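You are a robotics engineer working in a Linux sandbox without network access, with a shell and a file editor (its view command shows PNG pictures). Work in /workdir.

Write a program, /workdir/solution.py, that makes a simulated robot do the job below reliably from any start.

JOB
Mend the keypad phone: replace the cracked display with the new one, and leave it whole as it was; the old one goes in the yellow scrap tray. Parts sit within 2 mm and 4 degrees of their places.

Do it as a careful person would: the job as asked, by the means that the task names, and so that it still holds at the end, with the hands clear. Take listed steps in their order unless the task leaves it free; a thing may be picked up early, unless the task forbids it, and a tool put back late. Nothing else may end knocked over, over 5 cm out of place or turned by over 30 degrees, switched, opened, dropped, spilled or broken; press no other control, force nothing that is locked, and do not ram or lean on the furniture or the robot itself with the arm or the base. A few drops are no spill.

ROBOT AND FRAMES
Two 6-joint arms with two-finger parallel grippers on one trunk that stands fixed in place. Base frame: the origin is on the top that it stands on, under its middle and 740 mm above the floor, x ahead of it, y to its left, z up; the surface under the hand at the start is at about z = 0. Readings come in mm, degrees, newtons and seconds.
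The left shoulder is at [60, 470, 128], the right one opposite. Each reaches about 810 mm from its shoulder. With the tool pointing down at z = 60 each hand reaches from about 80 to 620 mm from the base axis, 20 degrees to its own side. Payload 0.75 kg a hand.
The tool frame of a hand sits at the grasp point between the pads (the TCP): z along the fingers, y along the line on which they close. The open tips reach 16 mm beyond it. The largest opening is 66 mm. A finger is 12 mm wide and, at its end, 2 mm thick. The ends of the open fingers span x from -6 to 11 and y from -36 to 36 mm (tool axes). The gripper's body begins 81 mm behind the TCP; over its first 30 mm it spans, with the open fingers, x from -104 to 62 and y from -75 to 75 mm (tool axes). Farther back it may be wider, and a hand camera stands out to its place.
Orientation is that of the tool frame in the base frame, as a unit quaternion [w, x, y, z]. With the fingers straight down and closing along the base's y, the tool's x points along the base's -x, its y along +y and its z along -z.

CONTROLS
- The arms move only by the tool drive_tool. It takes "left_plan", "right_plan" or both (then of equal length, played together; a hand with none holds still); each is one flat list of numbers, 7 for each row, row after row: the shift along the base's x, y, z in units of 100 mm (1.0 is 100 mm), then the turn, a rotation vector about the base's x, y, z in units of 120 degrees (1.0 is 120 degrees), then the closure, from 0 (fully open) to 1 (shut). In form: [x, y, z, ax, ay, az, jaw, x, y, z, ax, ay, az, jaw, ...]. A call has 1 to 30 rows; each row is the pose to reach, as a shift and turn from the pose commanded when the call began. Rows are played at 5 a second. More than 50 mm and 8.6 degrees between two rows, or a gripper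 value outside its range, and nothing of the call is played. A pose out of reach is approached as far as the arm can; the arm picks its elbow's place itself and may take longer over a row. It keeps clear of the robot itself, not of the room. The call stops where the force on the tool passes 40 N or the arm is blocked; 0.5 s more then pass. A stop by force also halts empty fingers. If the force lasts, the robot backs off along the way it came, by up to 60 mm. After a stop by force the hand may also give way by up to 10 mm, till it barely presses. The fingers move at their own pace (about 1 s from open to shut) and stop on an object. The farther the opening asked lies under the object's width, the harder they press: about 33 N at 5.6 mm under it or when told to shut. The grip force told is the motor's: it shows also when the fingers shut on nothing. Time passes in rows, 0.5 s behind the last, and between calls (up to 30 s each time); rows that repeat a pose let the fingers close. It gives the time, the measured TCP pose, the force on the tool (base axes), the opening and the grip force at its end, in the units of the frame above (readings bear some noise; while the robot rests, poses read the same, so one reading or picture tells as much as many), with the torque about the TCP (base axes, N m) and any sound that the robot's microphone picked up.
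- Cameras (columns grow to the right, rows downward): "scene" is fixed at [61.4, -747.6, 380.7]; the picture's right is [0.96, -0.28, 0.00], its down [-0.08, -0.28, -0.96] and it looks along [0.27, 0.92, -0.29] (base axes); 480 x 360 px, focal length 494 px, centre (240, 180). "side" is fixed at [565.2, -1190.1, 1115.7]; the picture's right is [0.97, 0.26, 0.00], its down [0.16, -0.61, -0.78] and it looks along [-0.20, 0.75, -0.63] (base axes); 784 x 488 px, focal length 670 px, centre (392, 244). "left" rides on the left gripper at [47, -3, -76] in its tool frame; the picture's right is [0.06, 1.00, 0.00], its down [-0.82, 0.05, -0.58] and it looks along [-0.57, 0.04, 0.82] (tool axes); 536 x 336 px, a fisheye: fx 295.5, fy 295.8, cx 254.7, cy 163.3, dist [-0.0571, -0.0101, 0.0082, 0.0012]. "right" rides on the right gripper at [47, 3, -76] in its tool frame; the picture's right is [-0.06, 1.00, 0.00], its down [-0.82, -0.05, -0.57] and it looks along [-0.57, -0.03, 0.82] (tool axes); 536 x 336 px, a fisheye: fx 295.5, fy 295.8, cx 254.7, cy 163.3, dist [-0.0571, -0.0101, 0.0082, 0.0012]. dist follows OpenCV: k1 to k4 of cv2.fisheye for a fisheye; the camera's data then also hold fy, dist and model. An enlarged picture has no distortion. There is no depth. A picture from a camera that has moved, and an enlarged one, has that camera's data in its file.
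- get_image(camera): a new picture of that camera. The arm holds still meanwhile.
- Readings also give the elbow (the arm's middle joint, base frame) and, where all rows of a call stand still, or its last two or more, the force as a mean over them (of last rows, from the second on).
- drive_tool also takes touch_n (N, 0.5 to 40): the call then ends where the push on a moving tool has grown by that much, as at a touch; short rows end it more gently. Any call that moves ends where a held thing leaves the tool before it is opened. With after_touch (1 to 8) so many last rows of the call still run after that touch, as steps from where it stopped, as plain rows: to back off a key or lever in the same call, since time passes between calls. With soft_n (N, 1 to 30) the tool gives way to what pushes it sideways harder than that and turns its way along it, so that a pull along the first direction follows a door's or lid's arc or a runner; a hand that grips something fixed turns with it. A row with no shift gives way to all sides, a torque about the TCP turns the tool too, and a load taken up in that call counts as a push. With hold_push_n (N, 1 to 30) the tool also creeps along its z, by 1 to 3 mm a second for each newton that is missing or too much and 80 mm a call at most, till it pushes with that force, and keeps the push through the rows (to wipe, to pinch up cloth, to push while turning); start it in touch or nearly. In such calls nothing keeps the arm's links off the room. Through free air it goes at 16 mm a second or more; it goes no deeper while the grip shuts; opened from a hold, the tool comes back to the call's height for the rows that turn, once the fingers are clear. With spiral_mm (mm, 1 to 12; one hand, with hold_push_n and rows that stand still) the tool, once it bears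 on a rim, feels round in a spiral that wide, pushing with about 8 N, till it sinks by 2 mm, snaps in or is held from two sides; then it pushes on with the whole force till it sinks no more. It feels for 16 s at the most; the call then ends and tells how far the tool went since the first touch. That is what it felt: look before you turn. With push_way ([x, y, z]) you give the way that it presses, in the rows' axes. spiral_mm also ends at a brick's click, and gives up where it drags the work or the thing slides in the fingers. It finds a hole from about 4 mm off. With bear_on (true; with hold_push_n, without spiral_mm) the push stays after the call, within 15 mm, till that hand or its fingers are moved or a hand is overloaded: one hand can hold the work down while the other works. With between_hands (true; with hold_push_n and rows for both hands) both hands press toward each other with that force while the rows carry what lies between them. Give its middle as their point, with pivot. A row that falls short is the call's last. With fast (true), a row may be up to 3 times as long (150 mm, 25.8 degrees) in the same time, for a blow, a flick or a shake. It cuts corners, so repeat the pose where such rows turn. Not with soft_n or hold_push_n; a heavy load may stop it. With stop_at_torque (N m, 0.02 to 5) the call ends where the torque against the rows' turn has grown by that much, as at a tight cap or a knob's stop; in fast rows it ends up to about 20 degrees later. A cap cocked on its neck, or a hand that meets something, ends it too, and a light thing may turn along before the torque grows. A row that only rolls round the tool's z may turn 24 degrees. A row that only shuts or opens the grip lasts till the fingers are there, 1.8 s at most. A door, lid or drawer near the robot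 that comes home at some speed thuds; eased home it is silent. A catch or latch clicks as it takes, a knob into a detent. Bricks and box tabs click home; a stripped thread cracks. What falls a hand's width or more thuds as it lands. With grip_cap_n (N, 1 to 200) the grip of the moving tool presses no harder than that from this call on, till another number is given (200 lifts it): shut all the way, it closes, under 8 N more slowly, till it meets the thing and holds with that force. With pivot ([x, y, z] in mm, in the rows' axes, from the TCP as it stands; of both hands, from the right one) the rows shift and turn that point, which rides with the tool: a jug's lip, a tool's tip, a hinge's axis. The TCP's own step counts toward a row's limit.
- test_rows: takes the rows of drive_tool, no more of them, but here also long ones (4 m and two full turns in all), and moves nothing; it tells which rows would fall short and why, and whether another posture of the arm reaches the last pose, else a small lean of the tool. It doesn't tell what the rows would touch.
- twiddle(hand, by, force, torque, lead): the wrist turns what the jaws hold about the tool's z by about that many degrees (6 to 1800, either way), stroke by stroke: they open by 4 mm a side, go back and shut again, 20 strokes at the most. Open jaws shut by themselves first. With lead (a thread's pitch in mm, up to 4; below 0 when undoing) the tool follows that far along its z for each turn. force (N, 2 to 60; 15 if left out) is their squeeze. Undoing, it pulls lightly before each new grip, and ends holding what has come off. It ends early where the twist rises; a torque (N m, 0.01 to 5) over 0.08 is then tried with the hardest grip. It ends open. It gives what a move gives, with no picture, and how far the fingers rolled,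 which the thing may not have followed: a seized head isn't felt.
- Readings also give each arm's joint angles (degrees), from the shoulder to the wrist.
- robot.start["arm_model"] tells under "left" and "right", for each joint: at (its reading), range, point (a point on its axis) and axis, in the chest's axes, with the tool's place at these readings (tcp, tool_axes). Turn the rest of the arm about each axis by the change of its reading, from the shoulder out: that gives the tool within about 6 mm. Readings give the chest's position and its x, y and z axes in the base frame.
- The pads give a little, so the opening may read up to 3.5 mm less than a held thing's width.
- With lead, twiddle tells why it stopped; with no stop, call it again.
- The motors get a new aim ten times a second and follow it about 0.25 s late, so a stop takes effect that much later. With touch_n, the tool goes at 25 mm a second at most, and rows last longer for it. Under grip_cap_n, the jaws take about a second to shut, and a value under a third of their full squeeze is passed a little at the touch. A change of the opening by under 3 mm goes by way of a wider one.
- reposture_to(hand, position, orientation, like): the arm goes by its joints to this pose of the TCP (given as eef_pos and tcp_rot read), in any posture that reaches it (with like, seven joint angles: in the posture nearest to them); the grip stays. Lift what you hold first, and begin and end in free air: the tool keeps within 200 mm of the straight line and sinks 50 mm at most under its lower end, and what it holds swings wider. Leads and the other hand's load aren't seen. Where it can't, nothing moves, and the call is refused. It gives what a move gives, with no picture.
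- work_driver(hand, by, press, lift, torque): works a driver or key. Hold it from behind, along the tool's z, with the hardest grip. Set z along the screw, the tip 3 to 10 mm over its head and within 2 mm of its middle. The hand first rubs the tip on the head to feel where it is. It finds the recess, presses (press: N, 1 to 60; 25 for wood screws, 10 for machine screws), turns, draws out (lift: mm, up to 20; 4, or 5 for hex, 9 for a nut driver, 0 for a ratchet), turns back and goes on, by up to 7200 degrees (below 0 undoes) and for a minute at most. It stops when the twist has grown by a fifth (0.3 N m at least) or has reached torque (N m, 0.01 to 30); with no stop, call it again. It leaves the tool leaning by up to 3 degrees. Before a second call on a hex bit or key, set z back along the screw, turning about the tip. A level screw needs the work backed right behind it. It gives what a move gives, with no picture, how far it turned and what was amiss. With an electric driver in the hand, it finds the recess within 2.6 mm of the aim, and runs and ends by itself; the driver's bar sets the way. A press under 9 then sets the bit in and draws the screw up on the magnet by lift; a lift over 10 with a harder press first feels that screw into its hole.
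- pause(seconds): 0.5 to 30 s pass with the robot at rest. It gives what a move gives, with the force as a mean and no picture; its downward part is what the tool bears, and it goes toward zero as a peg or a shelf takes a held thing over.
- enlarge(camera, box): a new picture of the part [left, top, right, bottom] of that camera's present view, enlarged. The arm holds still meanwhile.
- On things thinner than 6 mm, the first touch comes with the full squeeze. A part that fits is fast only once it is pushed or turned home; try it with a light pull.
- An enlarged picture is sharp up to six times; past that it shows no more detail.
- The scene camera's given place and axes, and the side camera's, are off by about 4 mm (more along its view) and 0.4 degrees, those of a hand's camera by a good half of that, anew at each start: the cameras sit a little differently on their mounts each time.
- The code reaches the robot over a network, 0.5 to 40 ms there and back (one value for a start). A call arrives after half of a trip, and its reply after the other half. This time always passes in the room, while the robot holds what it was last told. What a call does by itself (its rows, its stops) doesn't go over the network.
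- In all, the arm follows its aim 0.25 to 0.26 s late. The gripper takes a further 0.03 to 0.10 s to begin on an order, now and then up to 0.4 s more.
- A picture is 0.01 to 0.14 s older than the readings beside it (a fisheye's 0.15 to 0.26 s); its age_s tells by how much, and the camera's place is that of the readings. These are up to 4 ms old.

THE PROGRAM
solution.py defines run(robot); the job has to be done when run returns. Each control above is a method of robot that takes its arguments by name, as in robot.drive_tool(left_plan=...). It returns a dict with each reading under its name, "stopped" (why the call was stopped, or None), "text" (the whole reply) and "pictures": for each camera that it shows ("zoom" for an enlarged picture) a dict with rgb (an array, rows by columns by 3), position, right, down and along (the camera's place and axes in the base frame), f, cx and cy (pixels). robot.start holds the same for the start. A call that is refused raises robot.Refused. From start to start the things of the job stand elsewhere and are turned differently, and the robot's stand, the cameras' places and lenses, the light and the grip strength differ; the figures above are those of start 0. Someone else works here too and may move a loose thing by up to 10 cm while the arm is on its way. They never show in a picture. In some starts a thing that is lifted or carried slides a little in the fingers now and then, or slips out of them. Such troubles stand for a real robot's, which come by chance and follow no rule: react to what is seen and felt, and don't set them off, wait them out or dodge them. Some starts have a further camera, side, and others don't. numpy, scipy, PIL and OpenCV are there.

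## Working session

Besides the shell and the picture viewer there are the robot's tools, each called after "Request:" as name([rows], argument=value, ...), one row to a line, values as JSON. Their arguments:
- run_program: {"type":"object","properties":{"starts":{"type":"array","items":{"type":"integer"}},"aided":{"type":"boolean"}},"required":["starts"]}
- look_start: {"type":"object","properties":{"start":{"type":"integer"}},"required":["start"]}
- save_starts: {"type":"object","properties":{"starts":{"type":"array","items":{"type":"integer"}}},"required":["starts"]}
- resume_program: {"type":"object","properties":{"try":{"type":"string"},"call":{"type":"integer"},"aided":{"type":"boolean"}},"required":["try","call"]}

Start 0 reads:
time_s: 0.0
left_eef_pos: [345.4, 235.2, 215.4]
left_tcp_rot: [-0.008, 0.002, 1.0, 0.005]
left_contact_force: [0.3, -0.4, -0.4]
left_torque: [0.06, 0.03, -0.02]
left_gripper_width: 66.0
left_grasp_force: 0.0
left_joint angles: [39.4, 2.7, 0.0, 89.2, 0.1, 89.3, 39.2]
left_elbow: [116.9, 422.9, 424.9]
right_eef_pos: [336.4, -102.2, 213.5]
right_tcp_rot: [-0.007, -0.004, 1.0, -0.009]
right_contact_force: [0.1, -1.0, 0.6]
right_torque: [0.03, 0.04, -0.01]
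right_gripper_width: 66.0
right_grasp_force: 0.0
right_joint angles: [53.1, 21.6, 0.0, 63.0, 0.1, 96.7, 52.5]
right_elbow: [160.1, -336.9, 385.1]
chest position: [0.0, 0.1, 128.1]
chest axes: [[1.0, 0.0, 0.0], [0.0, 1.0, 0.0], [0.0, 0.0, 1.0]]
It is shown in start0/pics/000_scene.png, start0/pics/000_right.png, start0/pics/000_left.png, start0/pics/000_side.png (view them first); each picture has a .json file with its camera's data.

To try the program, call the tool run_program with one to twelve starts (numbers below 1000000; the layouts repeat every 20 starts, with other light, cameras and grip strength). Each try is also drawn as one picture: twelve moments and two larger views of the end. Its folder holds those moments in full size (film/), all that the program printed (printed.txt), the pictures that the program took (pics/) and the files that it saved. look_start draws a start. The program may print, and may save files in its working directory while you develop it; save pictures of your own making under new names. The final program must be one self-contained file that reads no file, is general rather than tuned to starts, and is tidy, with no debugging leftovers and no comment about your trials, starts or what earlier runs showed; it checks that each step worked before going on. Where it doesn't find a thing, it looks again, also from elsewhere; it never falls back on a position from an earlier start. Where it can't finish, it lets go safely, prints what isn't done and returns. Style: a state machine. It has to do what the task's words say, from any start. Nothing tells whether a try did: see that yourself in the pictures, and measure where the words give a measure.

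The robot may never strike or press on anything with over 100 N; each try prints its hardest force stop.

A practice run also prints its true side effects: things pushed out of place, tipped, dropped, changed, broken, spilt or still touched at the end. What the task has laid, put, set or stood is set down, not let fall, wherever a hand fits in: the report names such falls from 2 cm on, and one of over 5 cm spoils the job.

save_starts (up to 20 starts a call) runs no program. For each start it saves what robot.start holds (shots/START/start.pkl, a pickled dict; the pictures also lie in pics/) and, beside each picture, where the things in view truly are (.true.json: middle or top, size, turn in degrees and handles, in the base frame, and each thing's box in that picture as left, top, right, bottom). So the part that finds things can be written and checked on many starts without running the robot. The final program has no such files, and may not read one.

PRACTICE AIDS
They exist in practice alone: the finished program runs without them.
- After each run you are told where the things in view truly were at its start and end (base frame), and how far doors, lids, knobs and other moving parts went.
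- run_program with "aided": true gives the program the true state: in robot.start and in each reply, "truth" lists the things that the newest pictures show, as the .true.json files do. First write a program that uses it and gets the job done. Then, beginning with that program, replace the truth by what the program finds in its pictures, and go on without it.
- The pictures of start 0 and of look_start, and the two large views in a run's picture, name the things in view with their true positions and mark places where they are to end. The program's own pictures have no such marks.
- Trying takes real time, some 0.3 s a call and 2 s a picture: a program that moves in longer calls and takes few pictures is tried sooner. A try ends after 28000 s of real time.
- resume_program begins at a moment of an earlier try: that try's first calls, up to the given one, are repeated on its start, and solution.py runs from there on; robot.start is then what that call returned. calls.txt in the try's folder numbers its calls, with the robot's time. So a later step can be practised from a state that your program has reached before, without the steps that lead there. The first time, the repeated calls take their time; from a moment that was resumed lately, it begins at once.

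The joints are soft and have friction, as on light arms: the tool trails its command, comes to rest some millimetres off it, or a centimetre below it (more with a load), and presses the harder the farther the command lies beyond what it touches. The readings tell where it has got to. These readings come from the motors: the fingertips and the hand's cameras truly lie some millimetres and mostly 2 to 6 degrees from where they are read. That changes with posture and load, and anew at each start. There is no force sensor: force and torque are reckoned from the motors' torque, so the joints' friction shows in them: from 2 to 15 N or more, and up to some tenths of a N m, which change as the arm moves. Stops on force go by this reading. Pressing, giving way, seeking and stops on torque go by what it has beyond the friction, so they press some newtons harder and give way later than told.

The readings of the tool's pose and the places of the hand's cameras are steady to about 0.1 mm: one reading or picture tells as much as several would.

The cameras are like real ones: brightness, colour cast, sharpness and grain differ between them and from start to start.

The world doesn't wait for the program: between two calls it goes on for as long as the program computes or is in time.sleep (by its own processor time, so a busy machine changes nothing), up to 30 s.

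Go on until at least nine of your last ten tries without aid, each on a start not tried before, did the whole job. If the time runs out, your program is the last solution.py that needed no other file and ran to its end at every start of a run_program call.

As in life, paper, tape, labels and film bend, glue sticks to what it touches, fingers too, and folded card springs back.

```bash
cd /workdir; ls -laR . | head -50; cat start0/pics/*.json; nproc; free -g; python3 --version
```

```text
.:
total 16
drwxr-xr-x  4 agent agent 4096 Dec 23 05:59 .
drwxr-xr-x 22 root  root  4096 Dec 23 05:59 ..
drwxr-xr-x  2 agent agent 4096 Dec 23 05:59 pics
drwxr-xr-x  3 agent agent 4096 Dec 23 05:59 start0

./pics:
total 8
drwxr-xr-x 2 agent agent 4096 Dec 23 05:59 .
drwxr-xr-x 4 agent agent 4096 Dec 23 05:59 ..

./start0:
total 12
drwxr-xr-x 3 agent agent 4096 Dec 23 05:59 .
drwxr-xr-x 4 agent agent 4096 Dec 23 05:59 ..
drwxr-xr-x 2 agent agent 4096 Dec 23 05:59 pics

./start0/pics:
total 1336
drwxr-xr-x 2 agent agent   4096 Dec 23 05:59 .
drwxr-xr-x 3 agent agent   4096 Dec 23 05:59 ..
-rw-r--r-- 1 agent agent    272 Jan  1  1970 000_left.json
-rw-r--r-- 1 agent agent 212359 Jan  1  1970 000_left.png
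-rw-r--r-- 1 agent agent    271 Jan  1  1970 000_right.json
-rw-r--r-- 1 agent agent 288305 Jan  1  1970 000_right.png
-rw-r--r-- 1 agent agent    195 Jan  1  1970 000_scene.json
-rw-r--r-- 1 agent agent 284907 Jan  1  1970 000_scene.png
-rw-r--r-- 1 agent agent    194 Jan  1  1970 000_side.json
-rw-r--r-- 1 agent agent 549408 Jan  1  1970 000_side.png
{"position": [298.8, 232.3, 292.2], "right": [-0.0552, 0.9984, 0.0124], "down": [0.8257, 0.0387, 0.5628], "along": [0.5614, 0.0414, -0.8266], "f": 295.5, "cx": 254.7, "cy": 163.3, "fy": 295.8, "dist": [-0.0571, -0.0101, 0.0082, 0.0012], "model": "fisheye", "age_s": 0.218}{"position": [289.8, -98.5, 290.4], "right": [0.0516, 0.9985, -0.018], "down": [0.8249, -0.0324, 0.5642], "along": [0.5627, -0.044, -0.8254], "f": 295.5, "cx": 254.7, "cy": 163.3, "fy": 295.8, "dist": [-0.0571, -0.0101, 0.0082, 0.0012], "model": "fisheye", "age_s": 0.23}{"position": [61.4, -747.6, 380.7], "right": [0.9598, -0.2807, 0.0], "down": [-0.0815, -0.2786, -0.9569], "along": [0.2686, 0.9185, -0.2903], "f": 493.8, "cx": 240.0, "cy": 180.0, "age_s": 0.052}{"position": [565.2, -1190.1, 1115.7], "right": [0.9656, 0.2599, 0.0], "down": [0.163, -0.6055, -0.779], "along": [-0.2024, 0.7522, -0.627], "f": 670.4, "cx": 392.0, "cy": 244.0, "age_s": 0.044}2
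               total        used        free      shared  buff/cache   available
Mem:               3           0           3           0           0           3
Swap:              0           0           0
Python 3.13.15
```

View /workdir/start0/pics/000_scene.png

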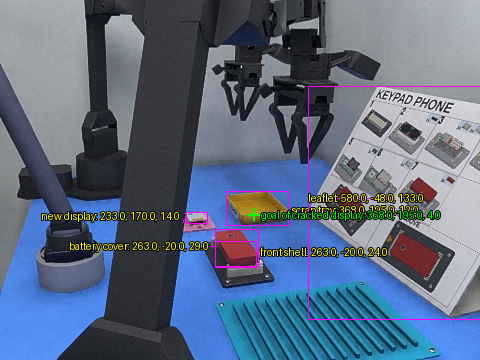

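View /workdir/start0/pics/000_right.png

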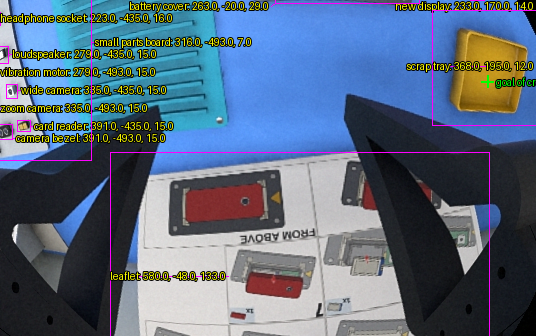

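View /workdir/start0/pics/000_left.png

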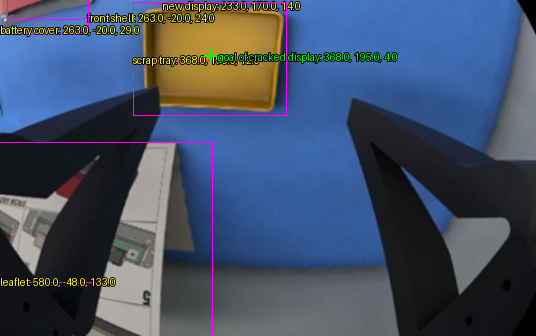

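View /workdir/start0/pics/000_side.png

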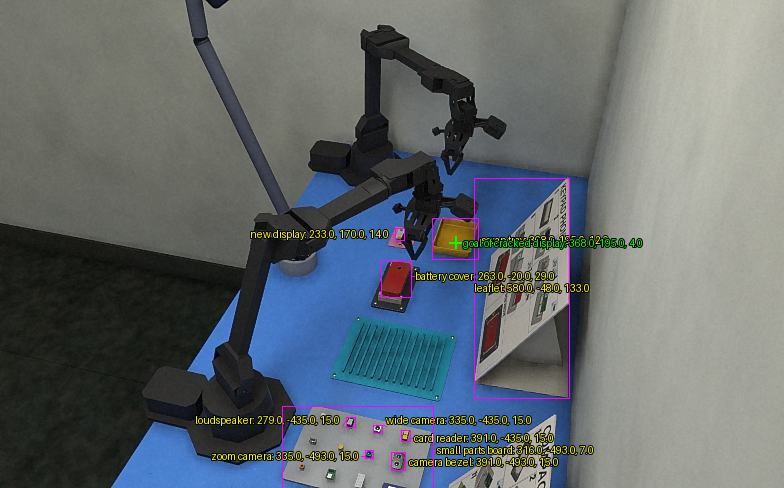

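Request:
save_starts(starts=[0,1,2,3,4,5,6,7,8,9,10,11,12,13,14,15,16,17,18,19])

```text
shots/0: start.pkl, pics/000_scene.true.json, pics/000_right.true.json, pics/000_left.true.json, pics/000_side.true.json
shots/1: start.pkl, pics/000_scene.true.json, pics/000_right.true.json, pics/000_left.true.json, pics/000_side.true.json
shots/2: start.pkl, pics/000_scene.true.json, pics/000_right.true.json, pics/000_left.true.json, pics/000_side.true.json
shots/3: start.pkl, pics/000_scene.true.json, pics/000_right.true.json, pics/000_left.true.json, pics/000_side.true.json
shots/4: start.pkl, pics/000_scene.true.json, pics/000_right.true.json, pics/000_left.true.json, pics/000_side.true.json
shots/5: start.pkl, pics/000_scene.true.json, pics/000_right.true.json, pics/000_left.true.json, pics/000_side.true.json
shots/6: start.pkl, pics/000_scene.true.json, pics/000_right.true.json, pics/000_left.true.json, pics/000_side.true.json
shots/7: start.pkl, pics/000_scene.true.json, pics/000_right.true.json, pics/000_left.true.json, pics/000_side.true.json
shots/8: start.pkl, pics/000_scene.true.json, pics/000_right.true.json, pics/000_left.true.json, pics/000_side.true.json
shots/9: start.pkl, pics/000_scene.true.json, pics/000_right.true.json, pics/000_left.true.json, pics/000_side.true.json
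shots/10: start.pkl, pics/000_scene.true.json, pics/000_right.true.json, pics/000_left.true.json, pics/000_side.true.json
shots/11: start.pkl, pics/000_scene.true.json, pics/000_right.true.json, pics/000_left.true.json, pics/000_side.true.json
shots/12: start.pkl, pics/000_scene.true.json, pics/000_right.true.json, pics/000_left.true.json, pics/000_side.true.json
shots/13: start.pkl, pics/000_scene.true.json, pics/000_right.true.json, pics/000_left.true.json, pics/000_side.true.json
shots/14: start.pkl, pics/000_scene.true.json, pics/000_right.true.json, pics/000_left.true.json, pics/000_side.true.json
shots/15: start.pkl, pics/000_scene.true.json, pics/000_right.true.json, pics/000_left.true.json, pics/000_side.true.json
shots/16: start.pkl, pics/000_scene.true.json, pics/000_right.true.json, pics/000_left.true.json, pics/000_side.true.json
shots/17: start.pkl, pics/000_scene.true.json, pics/000_right.true.json, pics/000_left.true.json, pics/000_side.true.json
shots/18: start.pkl, pics/000_scene.true.json, pics/000_right.true.json, pics/000_left.true.json, pics/000_side.true.json
shots/19: start.pkl, pics/000_scene.true.json, pics/000_right.true.json, pics/000_left.true.json, pics/000_side.true.json
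```

```bash
cd /workdir; ls shots/0 shots/0/pics; for f in shots/0/pics/*.true.json; do echo $f; cat $f; echo; done; python3 -c "
import pickle
s=pickle.load(open('shots/0/start.pkl','rb'))
for k,v in s.items():
    if k=='pictures':
        for c,p in v.items(): print(c,{a:(b if a!='rgb' else b.shape) for a,b in p.items()})
    else: print(k,repr(v))
"; pip list 2>/dev/null
```

```text
shots/0:
pics
start.pkl

shots/0/pics:
000_left.json
000_left.png
000_left.true.json
000_right.json
000_right.png
000_right.true.json
000_scene.json
000_scene.png
000_scene.true.json
000_side.json
000_side.png
000_side.true.json
shots/0/pics/000_left.true.json
{"time_s": 0.0, "things": [{"name": "new display", "centre": [233.0, 170.0, 14.0], "size": [44.0, 35.0, 4.0], "yaw": -90.0, "tilt": 0, "foot_top_z": [12.0, 16.0], "box": [162, -92, 220, -51]}, {"name": "front shell", "centre": [263.0, -20.0, 24.0], "size": [112.0, 48.0, 9.0], "yaw": -90.0, "tilt": 0, "foot_top_z": [20.0, 29.0], "box": [7, -52, 83, 19]}, {"name": "battery cover", "centre": [263.0, -20.0, 29.0], "size": [112.0, 48.0, 14.0], "yaw": -90.0, "tilt": 0, "foot_top_z": [22.0, 36.0], "box": [-21, -64, 88, 34]}, {"name": "yellow scrap tray", "top": [368.0, 195.0, 4.0], "size": [120.0, 90.0], "yaw": 90.0}, {"name": "scrap tray", "centre": [368.0, 195.0, 12.0], "size": [130.0, 100.0, 24.0], "yaw": -90.0, "tilt": 0, "foot_top_z": [0.0, 24.0], "box": [133, 2, 286, 115]}, {"name": "leaflet", "centre": [580.0, -48.0, 133.0], "size": [420.0, 193.0, 265.0], "yaw": -86.0, "tilt": 0, "foot_top_z": [0.0, 265.0], "box": [-10, 142, 212, 417]}, {"name": "wide camera", "centre": [335.0, -435.0, 15.0], "size": [13.0, 13.0, 4.0], "yaw": -90.0, "tilt": 0, "foot_top_z": [13.0, 17.0]}, {"name": "loudspeaker", "centre": [279.0, -435.0, 15.0], "size":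 [18.0, 13.0, 5.0], "yaw": -90.0, "tilt": 0, "foot_top_z": [13.0, 18.0]}, {"name": "card reader", "centre": [391.0, -435.0, 15.0], "size": [22.0, 11.0, 3.0], "yaw": -90.0, "tilt": 0, "foot_top_z": [13.0, 16.0]}, {"name": "headphone socket", "centre": [223.0, -435.0, 16.0], "size": [10.0, 8.0, 5.0], "yaw": -90.0, "tilt": 0, "foot_top_z": [13.0, 18.0]}, {"name": "zoom camera", "centre": [335.0, -493.0, 15.0], "size": [11.0, 11.0, 4.0], "yaw": -90.0, "tilt": 0, "foot_top_z": [13.0, 17.0]}, {"name": "camera bezel", "centre": [391.0, -493.0, 15.0], "size": [35.0, 20.0, 4.0], "yaw": -90.0, "tilt": 0, "foot_top_z": [13.0, 17.0]}, {"name": "vibration motor", "centre": [279.0, -493.0, 15.0], "size": [9.0, 9.0, 4.0], "yaw": -90.0, "tilt": 0, "foot_top_z": [13.0, 17.0]}, {"name": "small parts board", "centre": [316.0, -493.0, 7.0], "size": [170.0, 250.0, 13.0], "yaw": -90.0, "tilt": 0, "foot_top_z": [0.0, 13.0]}]}
shots/0/pics/000_right.true.json
{"time_s": 0.0, "things": [{"name": "new display", "centre": [233.0, 170.0, 14.0], "size": [44.0, 35.0, 4.0], "yaw": -90.0, "tilt": 0, "foot_top_z": [12.0, 16.0], "box": [455, -62, 514, -1]}, {"name": "front shell", "centre": [263.0, -20.0, 24.0], "size": [112.0, 48.0, 9.0], "yaw": -90.0, "tilt": 0, "foot_top_z": [20.0, 29.0]}, {"name": "battery cover", "centre": [263.0, -20.0, 29.0], "size": [112.0, 48.0, 14.0], "yaw": -90.0, "tilt": 0, "foot_top_z": [22.0, 36.0], "box": [275, -77, 419, 3]}, {"name": "yellow scrap tray", "top": [368.0, 195.0, 4.0], "size": [120.0, 90.0], "yaw": 90.0}, {"name": "scrap tray", "centre": [368.0, 195.0, 12.0], "size": [130.0, 100.0, 24.0], "yaw": -90.0, "tilt": 0, "foot_top_z": [0.0, 24.0], "box": [432, 10, 540, 125]}, {"name": "leaflet", "centre": [580.0, -48.0, 133.0], "size": [420.0, 193.0, 265.0], "yaw": -86.0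, "tilt": 0, "foot_top_z": [0.0, 265.0], "box": [110, 152, 489, 396]}, {"name": "wide camera", "centre": [335.0, -435.0, 15.0], "size": [13.0, 13.0, 4.0], "yaw": -90.0, "tilt": 0, "foot_top_z": [13.0, 17.0], "box": [6, 84, 17, 98]}, {"name": "loudspeaker", "centre": [279.0, -435.0, 15.0], "size": [18.0, 13.0, 5.0], "yaw": -90.0, "tilt": 0, "foot_top_z": [13.0, 18.0], "box": [-6, 46, 8, 63]}, {"name": "card reader", "centre": [391.0, -435.0, 15.0], "size": [22.0, 11.0, 3.0], "yaw": -90.0, "tilt": 0, "foot_top_z": [13.0, 16.0], "box": [17, 120, 30, 131]}, {"name": "headphone socket", "centre": [223.0, -435.0, 16.0], "size": [10.0, 8.0, 5.0], "yaw": -90.0, "tilt": 0, "foot_top_z": [13.0, 18.0], "box": [-12, 12, 0, 25]}, {"name": "zoom camera", "centre": [335.0, -493.0, 15.0], "size": [11.0, 11.0, 4.0], "yaw": -90.0, "tilt": 0, "foot_top_z": [13.0, 17.0], "box": [-12, 94, -4, 105]}, {"name": "camera bezel", "centre": [391.0, -493.0, 15.0], "size": [35.0, 20.0, 4.0], "yaw": -90.0, "tilt": 0, "foot_top_z": [13.0, 17.0], "box": [-4, 124, 12, 139]}, {"name": "vibration motor", "centre": [279.0, -493.0, 15.0], "size": [9.0, 9.0, 4.0], "yaw": -90.0, "tilt": 0, "foot_top_z": [13.0, 17.0], "box": [-21, 61, -14, 71]}, {"name": "small parts board", "centre": [316.0, -493.0, 7.0], "size": [170.0, 250.0, 13.0], "yaw": -90.0, "tilt": 0, "foot_top_z": [0.0, 13.0], "box": [-57, -50, 91, 160]}]}
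shots/0/pics/000_scene.true.json
{"time_s": 0.0, "things": [{"name": "new display", "centre": [233.0, 170.0, 14.0], "size": [44.0, 35.0, 4.0], "yaw": -90.0, "tilt": 0, "foot_top_z": [12.0, 16.0], "box": [186, 212, 207, 223]}, {"name": "front shell", "centre": [263.0, -20.0, 24.0], "size": [112.0, 48.0, 9.0], "yaw": -90.0, "tilt": 0, "foot_top_z": [20.0, 29.0], "box": [215, 241, 256, 267]}, {"name": "battery cover", "centre": [263.0, -20.0, 29.0], "size": [112.0, 48.0, 14.0], "yaw": -90.0, "tilt": 0, "foot_top_z": [22.0, 36.0], "box": [215, 229, 258, 266]}, {"name": "yellow scrap tray", "top": [368.0, 195.0, 4.0], "size": [120.0, 90.0], "yaw": 90.0}, {"name": "scrap tray", "centre": [368.0, 195.0, 12.0], "size": [130.0, 100.0, 24.0], "yaw": -90.0, "tilt": 0, "foot_top_z": [0.0, 24.0], "box": [226, 191, 288, 225]}, {"name": "leaflet", "centre": [580.0, -48.0, 133.0], "size": [420.0, 193.0, 265.0], "yaw": -86.0, "tilt": 0, "foot_top_z": [0.0, 265.0], "box": [308, 86, 480, 319]}, {"name": "wide camera", "centre": [335.0, -435.0, 15.0], "size": [13.0, 13.0, 4.0], "yaw": -90.0, "tilt": 0, "foot_top_z": [13.0, 17.0]}, {"name": "loudspeaker", "centre": [279.0, -435.0, 15.0], "size": [18.0, 13.0, 5.0], "yaw": -90.0, "tilt": 0, "foot_top_z": [13.0, 18.0]}, {"name": "card reader", "centre": [391.0, -435.0, 15.0], "size": [22.0, 11.0, 3.0], "yaw": -90.0, "tilt": 0, "foot_top_z": [13.0, 16.0]}, {"name": "headphone socket", "centre": [223.0, -435.0, 16.0], "size": [10.0, 8.0, 5.0], "yaw": -90.0, "tilt": 0, "foot_top_z": [13.0, 18.0]}, {"name": "zoom camera", "centre": [335.0, -493.0, 15.0], "size": [11.0, 11.0, 4.0], "yaw": -90.0, "tilt": 0, "foot_top_z": [13.0, 17.0]}, {"name": "camera bezel", "centre": [391.0, -493.0, 15.0], "size": [35.0, 20.0, 4.0], "yaw": -90.0, "tilt": 0, "foot_top_z":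 [13.0, 17.0]}, {"name": "vibration motor", "centre": [279.0, -493.0, 15.0], "size": [9.0, 9.0, 4.0], "yaw": -90.0, "tilt": 0, "foot_top_z": [13.0, 17.0]}, {"name": "small parts board", "centre": [316.0, -493.0, 7.0], "size": [170.0, 250.0, 13.0], "yaw": -90.0, "tilt": 0, "foot_top_z": [0.0, 13.0]}]}
shots/0/pics/000_side.true.json
{"time_s": 0.0, "things": [{"name": "new display", "centre": [233.0, 170.0, 14.0], "size": [44.0, 35.0, 4.0], "yaw": -90.0, "tilt": 0, "foot_top_z": [12.0, 16.0], "box": [395, 228, 404, 240]}, {"name": "front shell", "centre": [263.0, -20.0, 24.0], "size": [112.0, 48.0, 9.0], "yaw": -90.0, "tilt": 0, "foot_top_z": [20.0, 29.0]}, {"name": "battery cover", "centre": [263.0, -20.0, 29.0], "size": [112.0, 48.0, 14.0], "yaw": -90.0, "tilt": 0, "foot_top_z": [22.0, 36.0], "box": [381, 261, 411, 297]}, {"name": "yellow scrap tray", "top": [368.0, 195.0, 4.0], "size": [120.0, 90.0], "yaw": 90.0}, {"name": "scrap tray", "centre": [368.0, 195.0, 12.0], "size": [130.0, 100.0, 24.0], "yaw": -90.0, "tilt": 0, "foot_top_z": [0.0, 24.0], "box": [432, 218, 478, 259]}, {"name": "leaflet", "centre": [580.0, -48.0, 133.0], "size": [420.0, 193.0, 265.0], "yaw": -86.0, "tilt": 0, "foot_top_z": [0.0, 265.0], "box": [474, 178, 569, 398]}, {"name": "wide camera", "centre": [335.0, -435.0, 15.0], "size": [13.0, 13.0, 4.0], "yaw": -90.0, "tilt": 0, "foot_top_z": [13.0, 17.0], "box": [373, 425, 382, 433]}, {"name": "loudspeaker", "centre": [279.0, -435.0, 15.0], "size": [18.0, 13.0, 5.0], "yaw": -90.0, "tilt": 0, "foot_top_z": [13.0, 18.0], "box": [346, 417, 355, 427]}, {"name": "card reader", "centre": [391.0, -435.0, 15.0], "size": [22.0, 11.0, 3.0], "yaw": -90.0, "tilt": 0, "foot_top_z": [13.0, 16.0], "box": [401, 430, 410, 441]}, {"name": "headphone socket", "centre":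 [223.0, -435.0, 16.0], "size": [10.0, 8.0, 5.0], "yaw": -90.0, "tilt": 0, "foot_top_z": [13.0, 18.0]}, {"name": "zoom camera", "centre": [335.0, -493.0, 15.0], "size": [11.0, 11.0, 4.0], "yaw": -90.0, "tilt": 0, "foot_top_z": [13.0, 17.0], "box": [365, 450, 373, 458]}, {"name": "camera bezel", "centre": [391.0, -493.0, 15.0], "size": [35.0, 20.0, 4.0], "yaw": -90.0, "tilt": 0, "foot_top_z": [13.0, 17.0], "box": [391, 452, 405, 470]}, {"name": "vibration motor", "centre": [279.0, -493.0, 15.0], "size": [9.0, 9.0, 4.0], "yaw": -90.0, "tilt": 0, "foot_top_z": [13.0, 17.0]}, {"name": "small parts board", "centre": [316.0, -493.0, 7.0], "size": [170.0, 250.0, 13.0], "yaw": -90.0, "tilt": 0, "foot_top_z": [0.0, 13.0], "box": [282, 406, 433, 488]}]}
stopped None
text 'time_s: 0.0\nleft_eef_pos: [345.4, 235.2, 215.4]\nleft_tcp_rot: [-0.008, 0.002, 1.0, 0.005]\nleft_contact_force: [0.3, -0.4, -0.4]\nleft_torque: [0.06, 0.03, -0.02]\nleft_gripper_width: 66.0\nleft_grasp_force: 0.0\nleft_joint angles: [39.4, 2.7, 0.0, 89.2, 0.1, 89.3, 39.2]\nleft_elbow: [116.9, 422.9, 424.9]\nright_eef_pos: [336.4, -102.2, 213.5]\nright_tcp_rot: [-0.007, -0.004, 1.0, -0.009]\nright_contact_force: [0.1, -1.0, 0.6]\nright_torque: [0.03, 0.04, -0.01]\nright_gripper_width: 66.0\nright_grasp_force: 0.0\nright_joint angles: [53.1, 21.6, 0.0, 63.0, 0.1, 96.7, 52.5]\nright_elbow: [160.1, -336.9, 385.1]\nchest position: [0.0, 0.1, 128.1]\nchest axes: [[1.0, 0.0, 0.0], [0.0, 1.0, 0.0], [0.0, 0.0, 1.0]]'
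time_s 0.0
left_eef_pos [345.4, 235.2, 215.4]
left_tcp_rot [-0.008, 0.002, 1.0, 0.005]
left_contact_force [0.3, -0.4, -0.4]
left_torque [0.06, 0.03, -0.02]
left_gripper_width 66.0
left_grasp_force 0.0
left_joint angles [39.4, 2.7, 0.0, 89.2, 0.1, 89.3, 39.2]
left_elbow [116.9, 422.9, 424.9]
right_eef_pos [336.4, -102.2, 213.5]
right_tcp_rot [-0.007, -0.004, 1.0, -0.009]
right_contact_force [0.1, -1.0, 0.6]
right_torque [0.03, 0.04, -0.01]
right_gripper_width 66.0
right_grasp_force 0.0
right_joint angles [53.1, 21.6, 0.0, 63.0, 0.1, 96.7, 52.5]
right_elbow [160.1, -336.9, 385.1]
chest position [0.0, 0.1, 128.1]
chest axes [[1.0, 0.0, 0.0], [0.0, 1.0, 0.0], [0.0, 0.0, 1.0]]
scene {'position': array([  61.4, -747.6,  380.7]), 'right': array([ 0.9598, -0.2807,  0.    ]), 'down': array([-0.0815, -0.2786, -0.9569]), 'along': array([ 0.2686,  0.9185, -0.2903]), 'f': 493.8, 'cx': 240.0, 'cy': 180.0, 'age_s': 0.052, 'rgb': (360, 480, 3)}
right {'position': array([289.8, -98.5, 290.4]), 'right': array([ 0.0516,  0.9985, -0.018 ]), 'down': array([ 0.8249, -0.0324,  0.5642]), 'along': array([ 0.5627, -0.044 , -0.8254]), 'f': 295.5, 'cx': 254.7, 'cy': 163.3, 'fy': 295.8, 'dist': array([-0.0571, -0.0101,  0.0082,  0.0012]), 'model': 'fisheye', 'age_s': 0.23, 'rgb': (336, 536, 3)}
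left {'position': array([298.8, 232.3, 292.2]), 'right': array([-0.0552,  0.9984,  0.0124]), 'down': array([0.8257, 0.0387, 0.5628]), 'along': array([ 0.5614,  0.0414, -0.8266]), 'f': 295.5, 'cx': 254.7, 'cy': 163.3, 'fy': 295.8, 'dist': array([-0.0571, -0.0101,  0.0082,  0.0012]), 'model': 'fisheye', 'age_s': 0.218, 'rgb': (336, 536, 3)}
side {'position': array([  565.2, -1190.1,  1115.7]), 'right': array([0.9656, 0.2599, 0.    ]), 'down': array([ 0.163 , -0.6055, -0.779 ]), 'along': array([-0.2024,  0.7522, -0.627 ]), 'f': 670.4, 'cx': 392.0, 'cy': 244.0, 'age_s': 0.044, 'rgb': (488, 784, 3)}
arm_model {'left': {'at': [39.39, 2.69, 0.0, 89.19, 0.1, 89.25, 39.16], 'range': [[-175.0, 175.0], [-104.0, 70.0], [0.0, 0.0], [2.0, 178.0], [-175.0, 175.0], [-105.0, 126.0], [-175.0, 175.0]], 'point': [[60.0, 470.0, -48.0], [60.0, 470.0, 0.0], [60.0, 470.0, 0.0], [116.9, 423.3, 296.9], [271.4, 296.5, 290.4], [348.6, 233.1, 287.1], [346.9, 234.2, 182.4]], 'axis': [[0.0, 0.0, -1.0], [0.6345, 0.7729, 0.0], [0.0, 0.0, 0.0], [0.6345, 0.7729, 0.0], [-0.7725, 0.6342, 0.0328], [0.6345, 0.7729, -0.0017], [0.0163, -0.0112, 0.9998]], 'slides': [False, False, False, False, False, False, False], 'tcp': [345.4, 235.3, 87.4], 'tool_axes': [[-0.9999, 0.0031, 0.0156], [0.0033, 0.9999, 0.0111], [-0.0155, 0.0112, -0.9998]]}, 'right': {'at': [53.06, 21.64, 0.0, 62.97, 0.07, 96.73, 52.51], 'range': [[-175.0, 175.0], [-104.0, 70.0], [0.0, 0.0], [2.0, 178.0], [-175.0, 175.0], [-105.0, 126.0], [-175.0, 175.0]], 'point': [[60.0, -470.0, -48.0], [60.0, -470.0, 0.0], [60.0, -470.0, 0.0], [159.7, -337.3, 256.9], [279.4, -178.2, 275.7], [339.2, -98.6, 285.1], [337.7, -100.5, 180.4]], 'axis': [[0.0, 0.0, 1.0], [-0.7993, 0.6009, 0.0], [0.0, 0.0, 0.0], [-0.7993, 0.6009, 0.0], [0.5983, 0.7958, 0.094], [-0.7994,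 0.6008, 0.0012], [-0.0149, -0.0179, -0.9997]], 'slides': [False, False, False, False, False, False, False], 'tcp': [336.3, -102.2, 85.4], 'tool_axes': [[-0.9999, -0.0089, 0.0143], [-0.0092, 0.9998, -0.0178], [-0.0141, -0.0179, -0.9997]]}}
```

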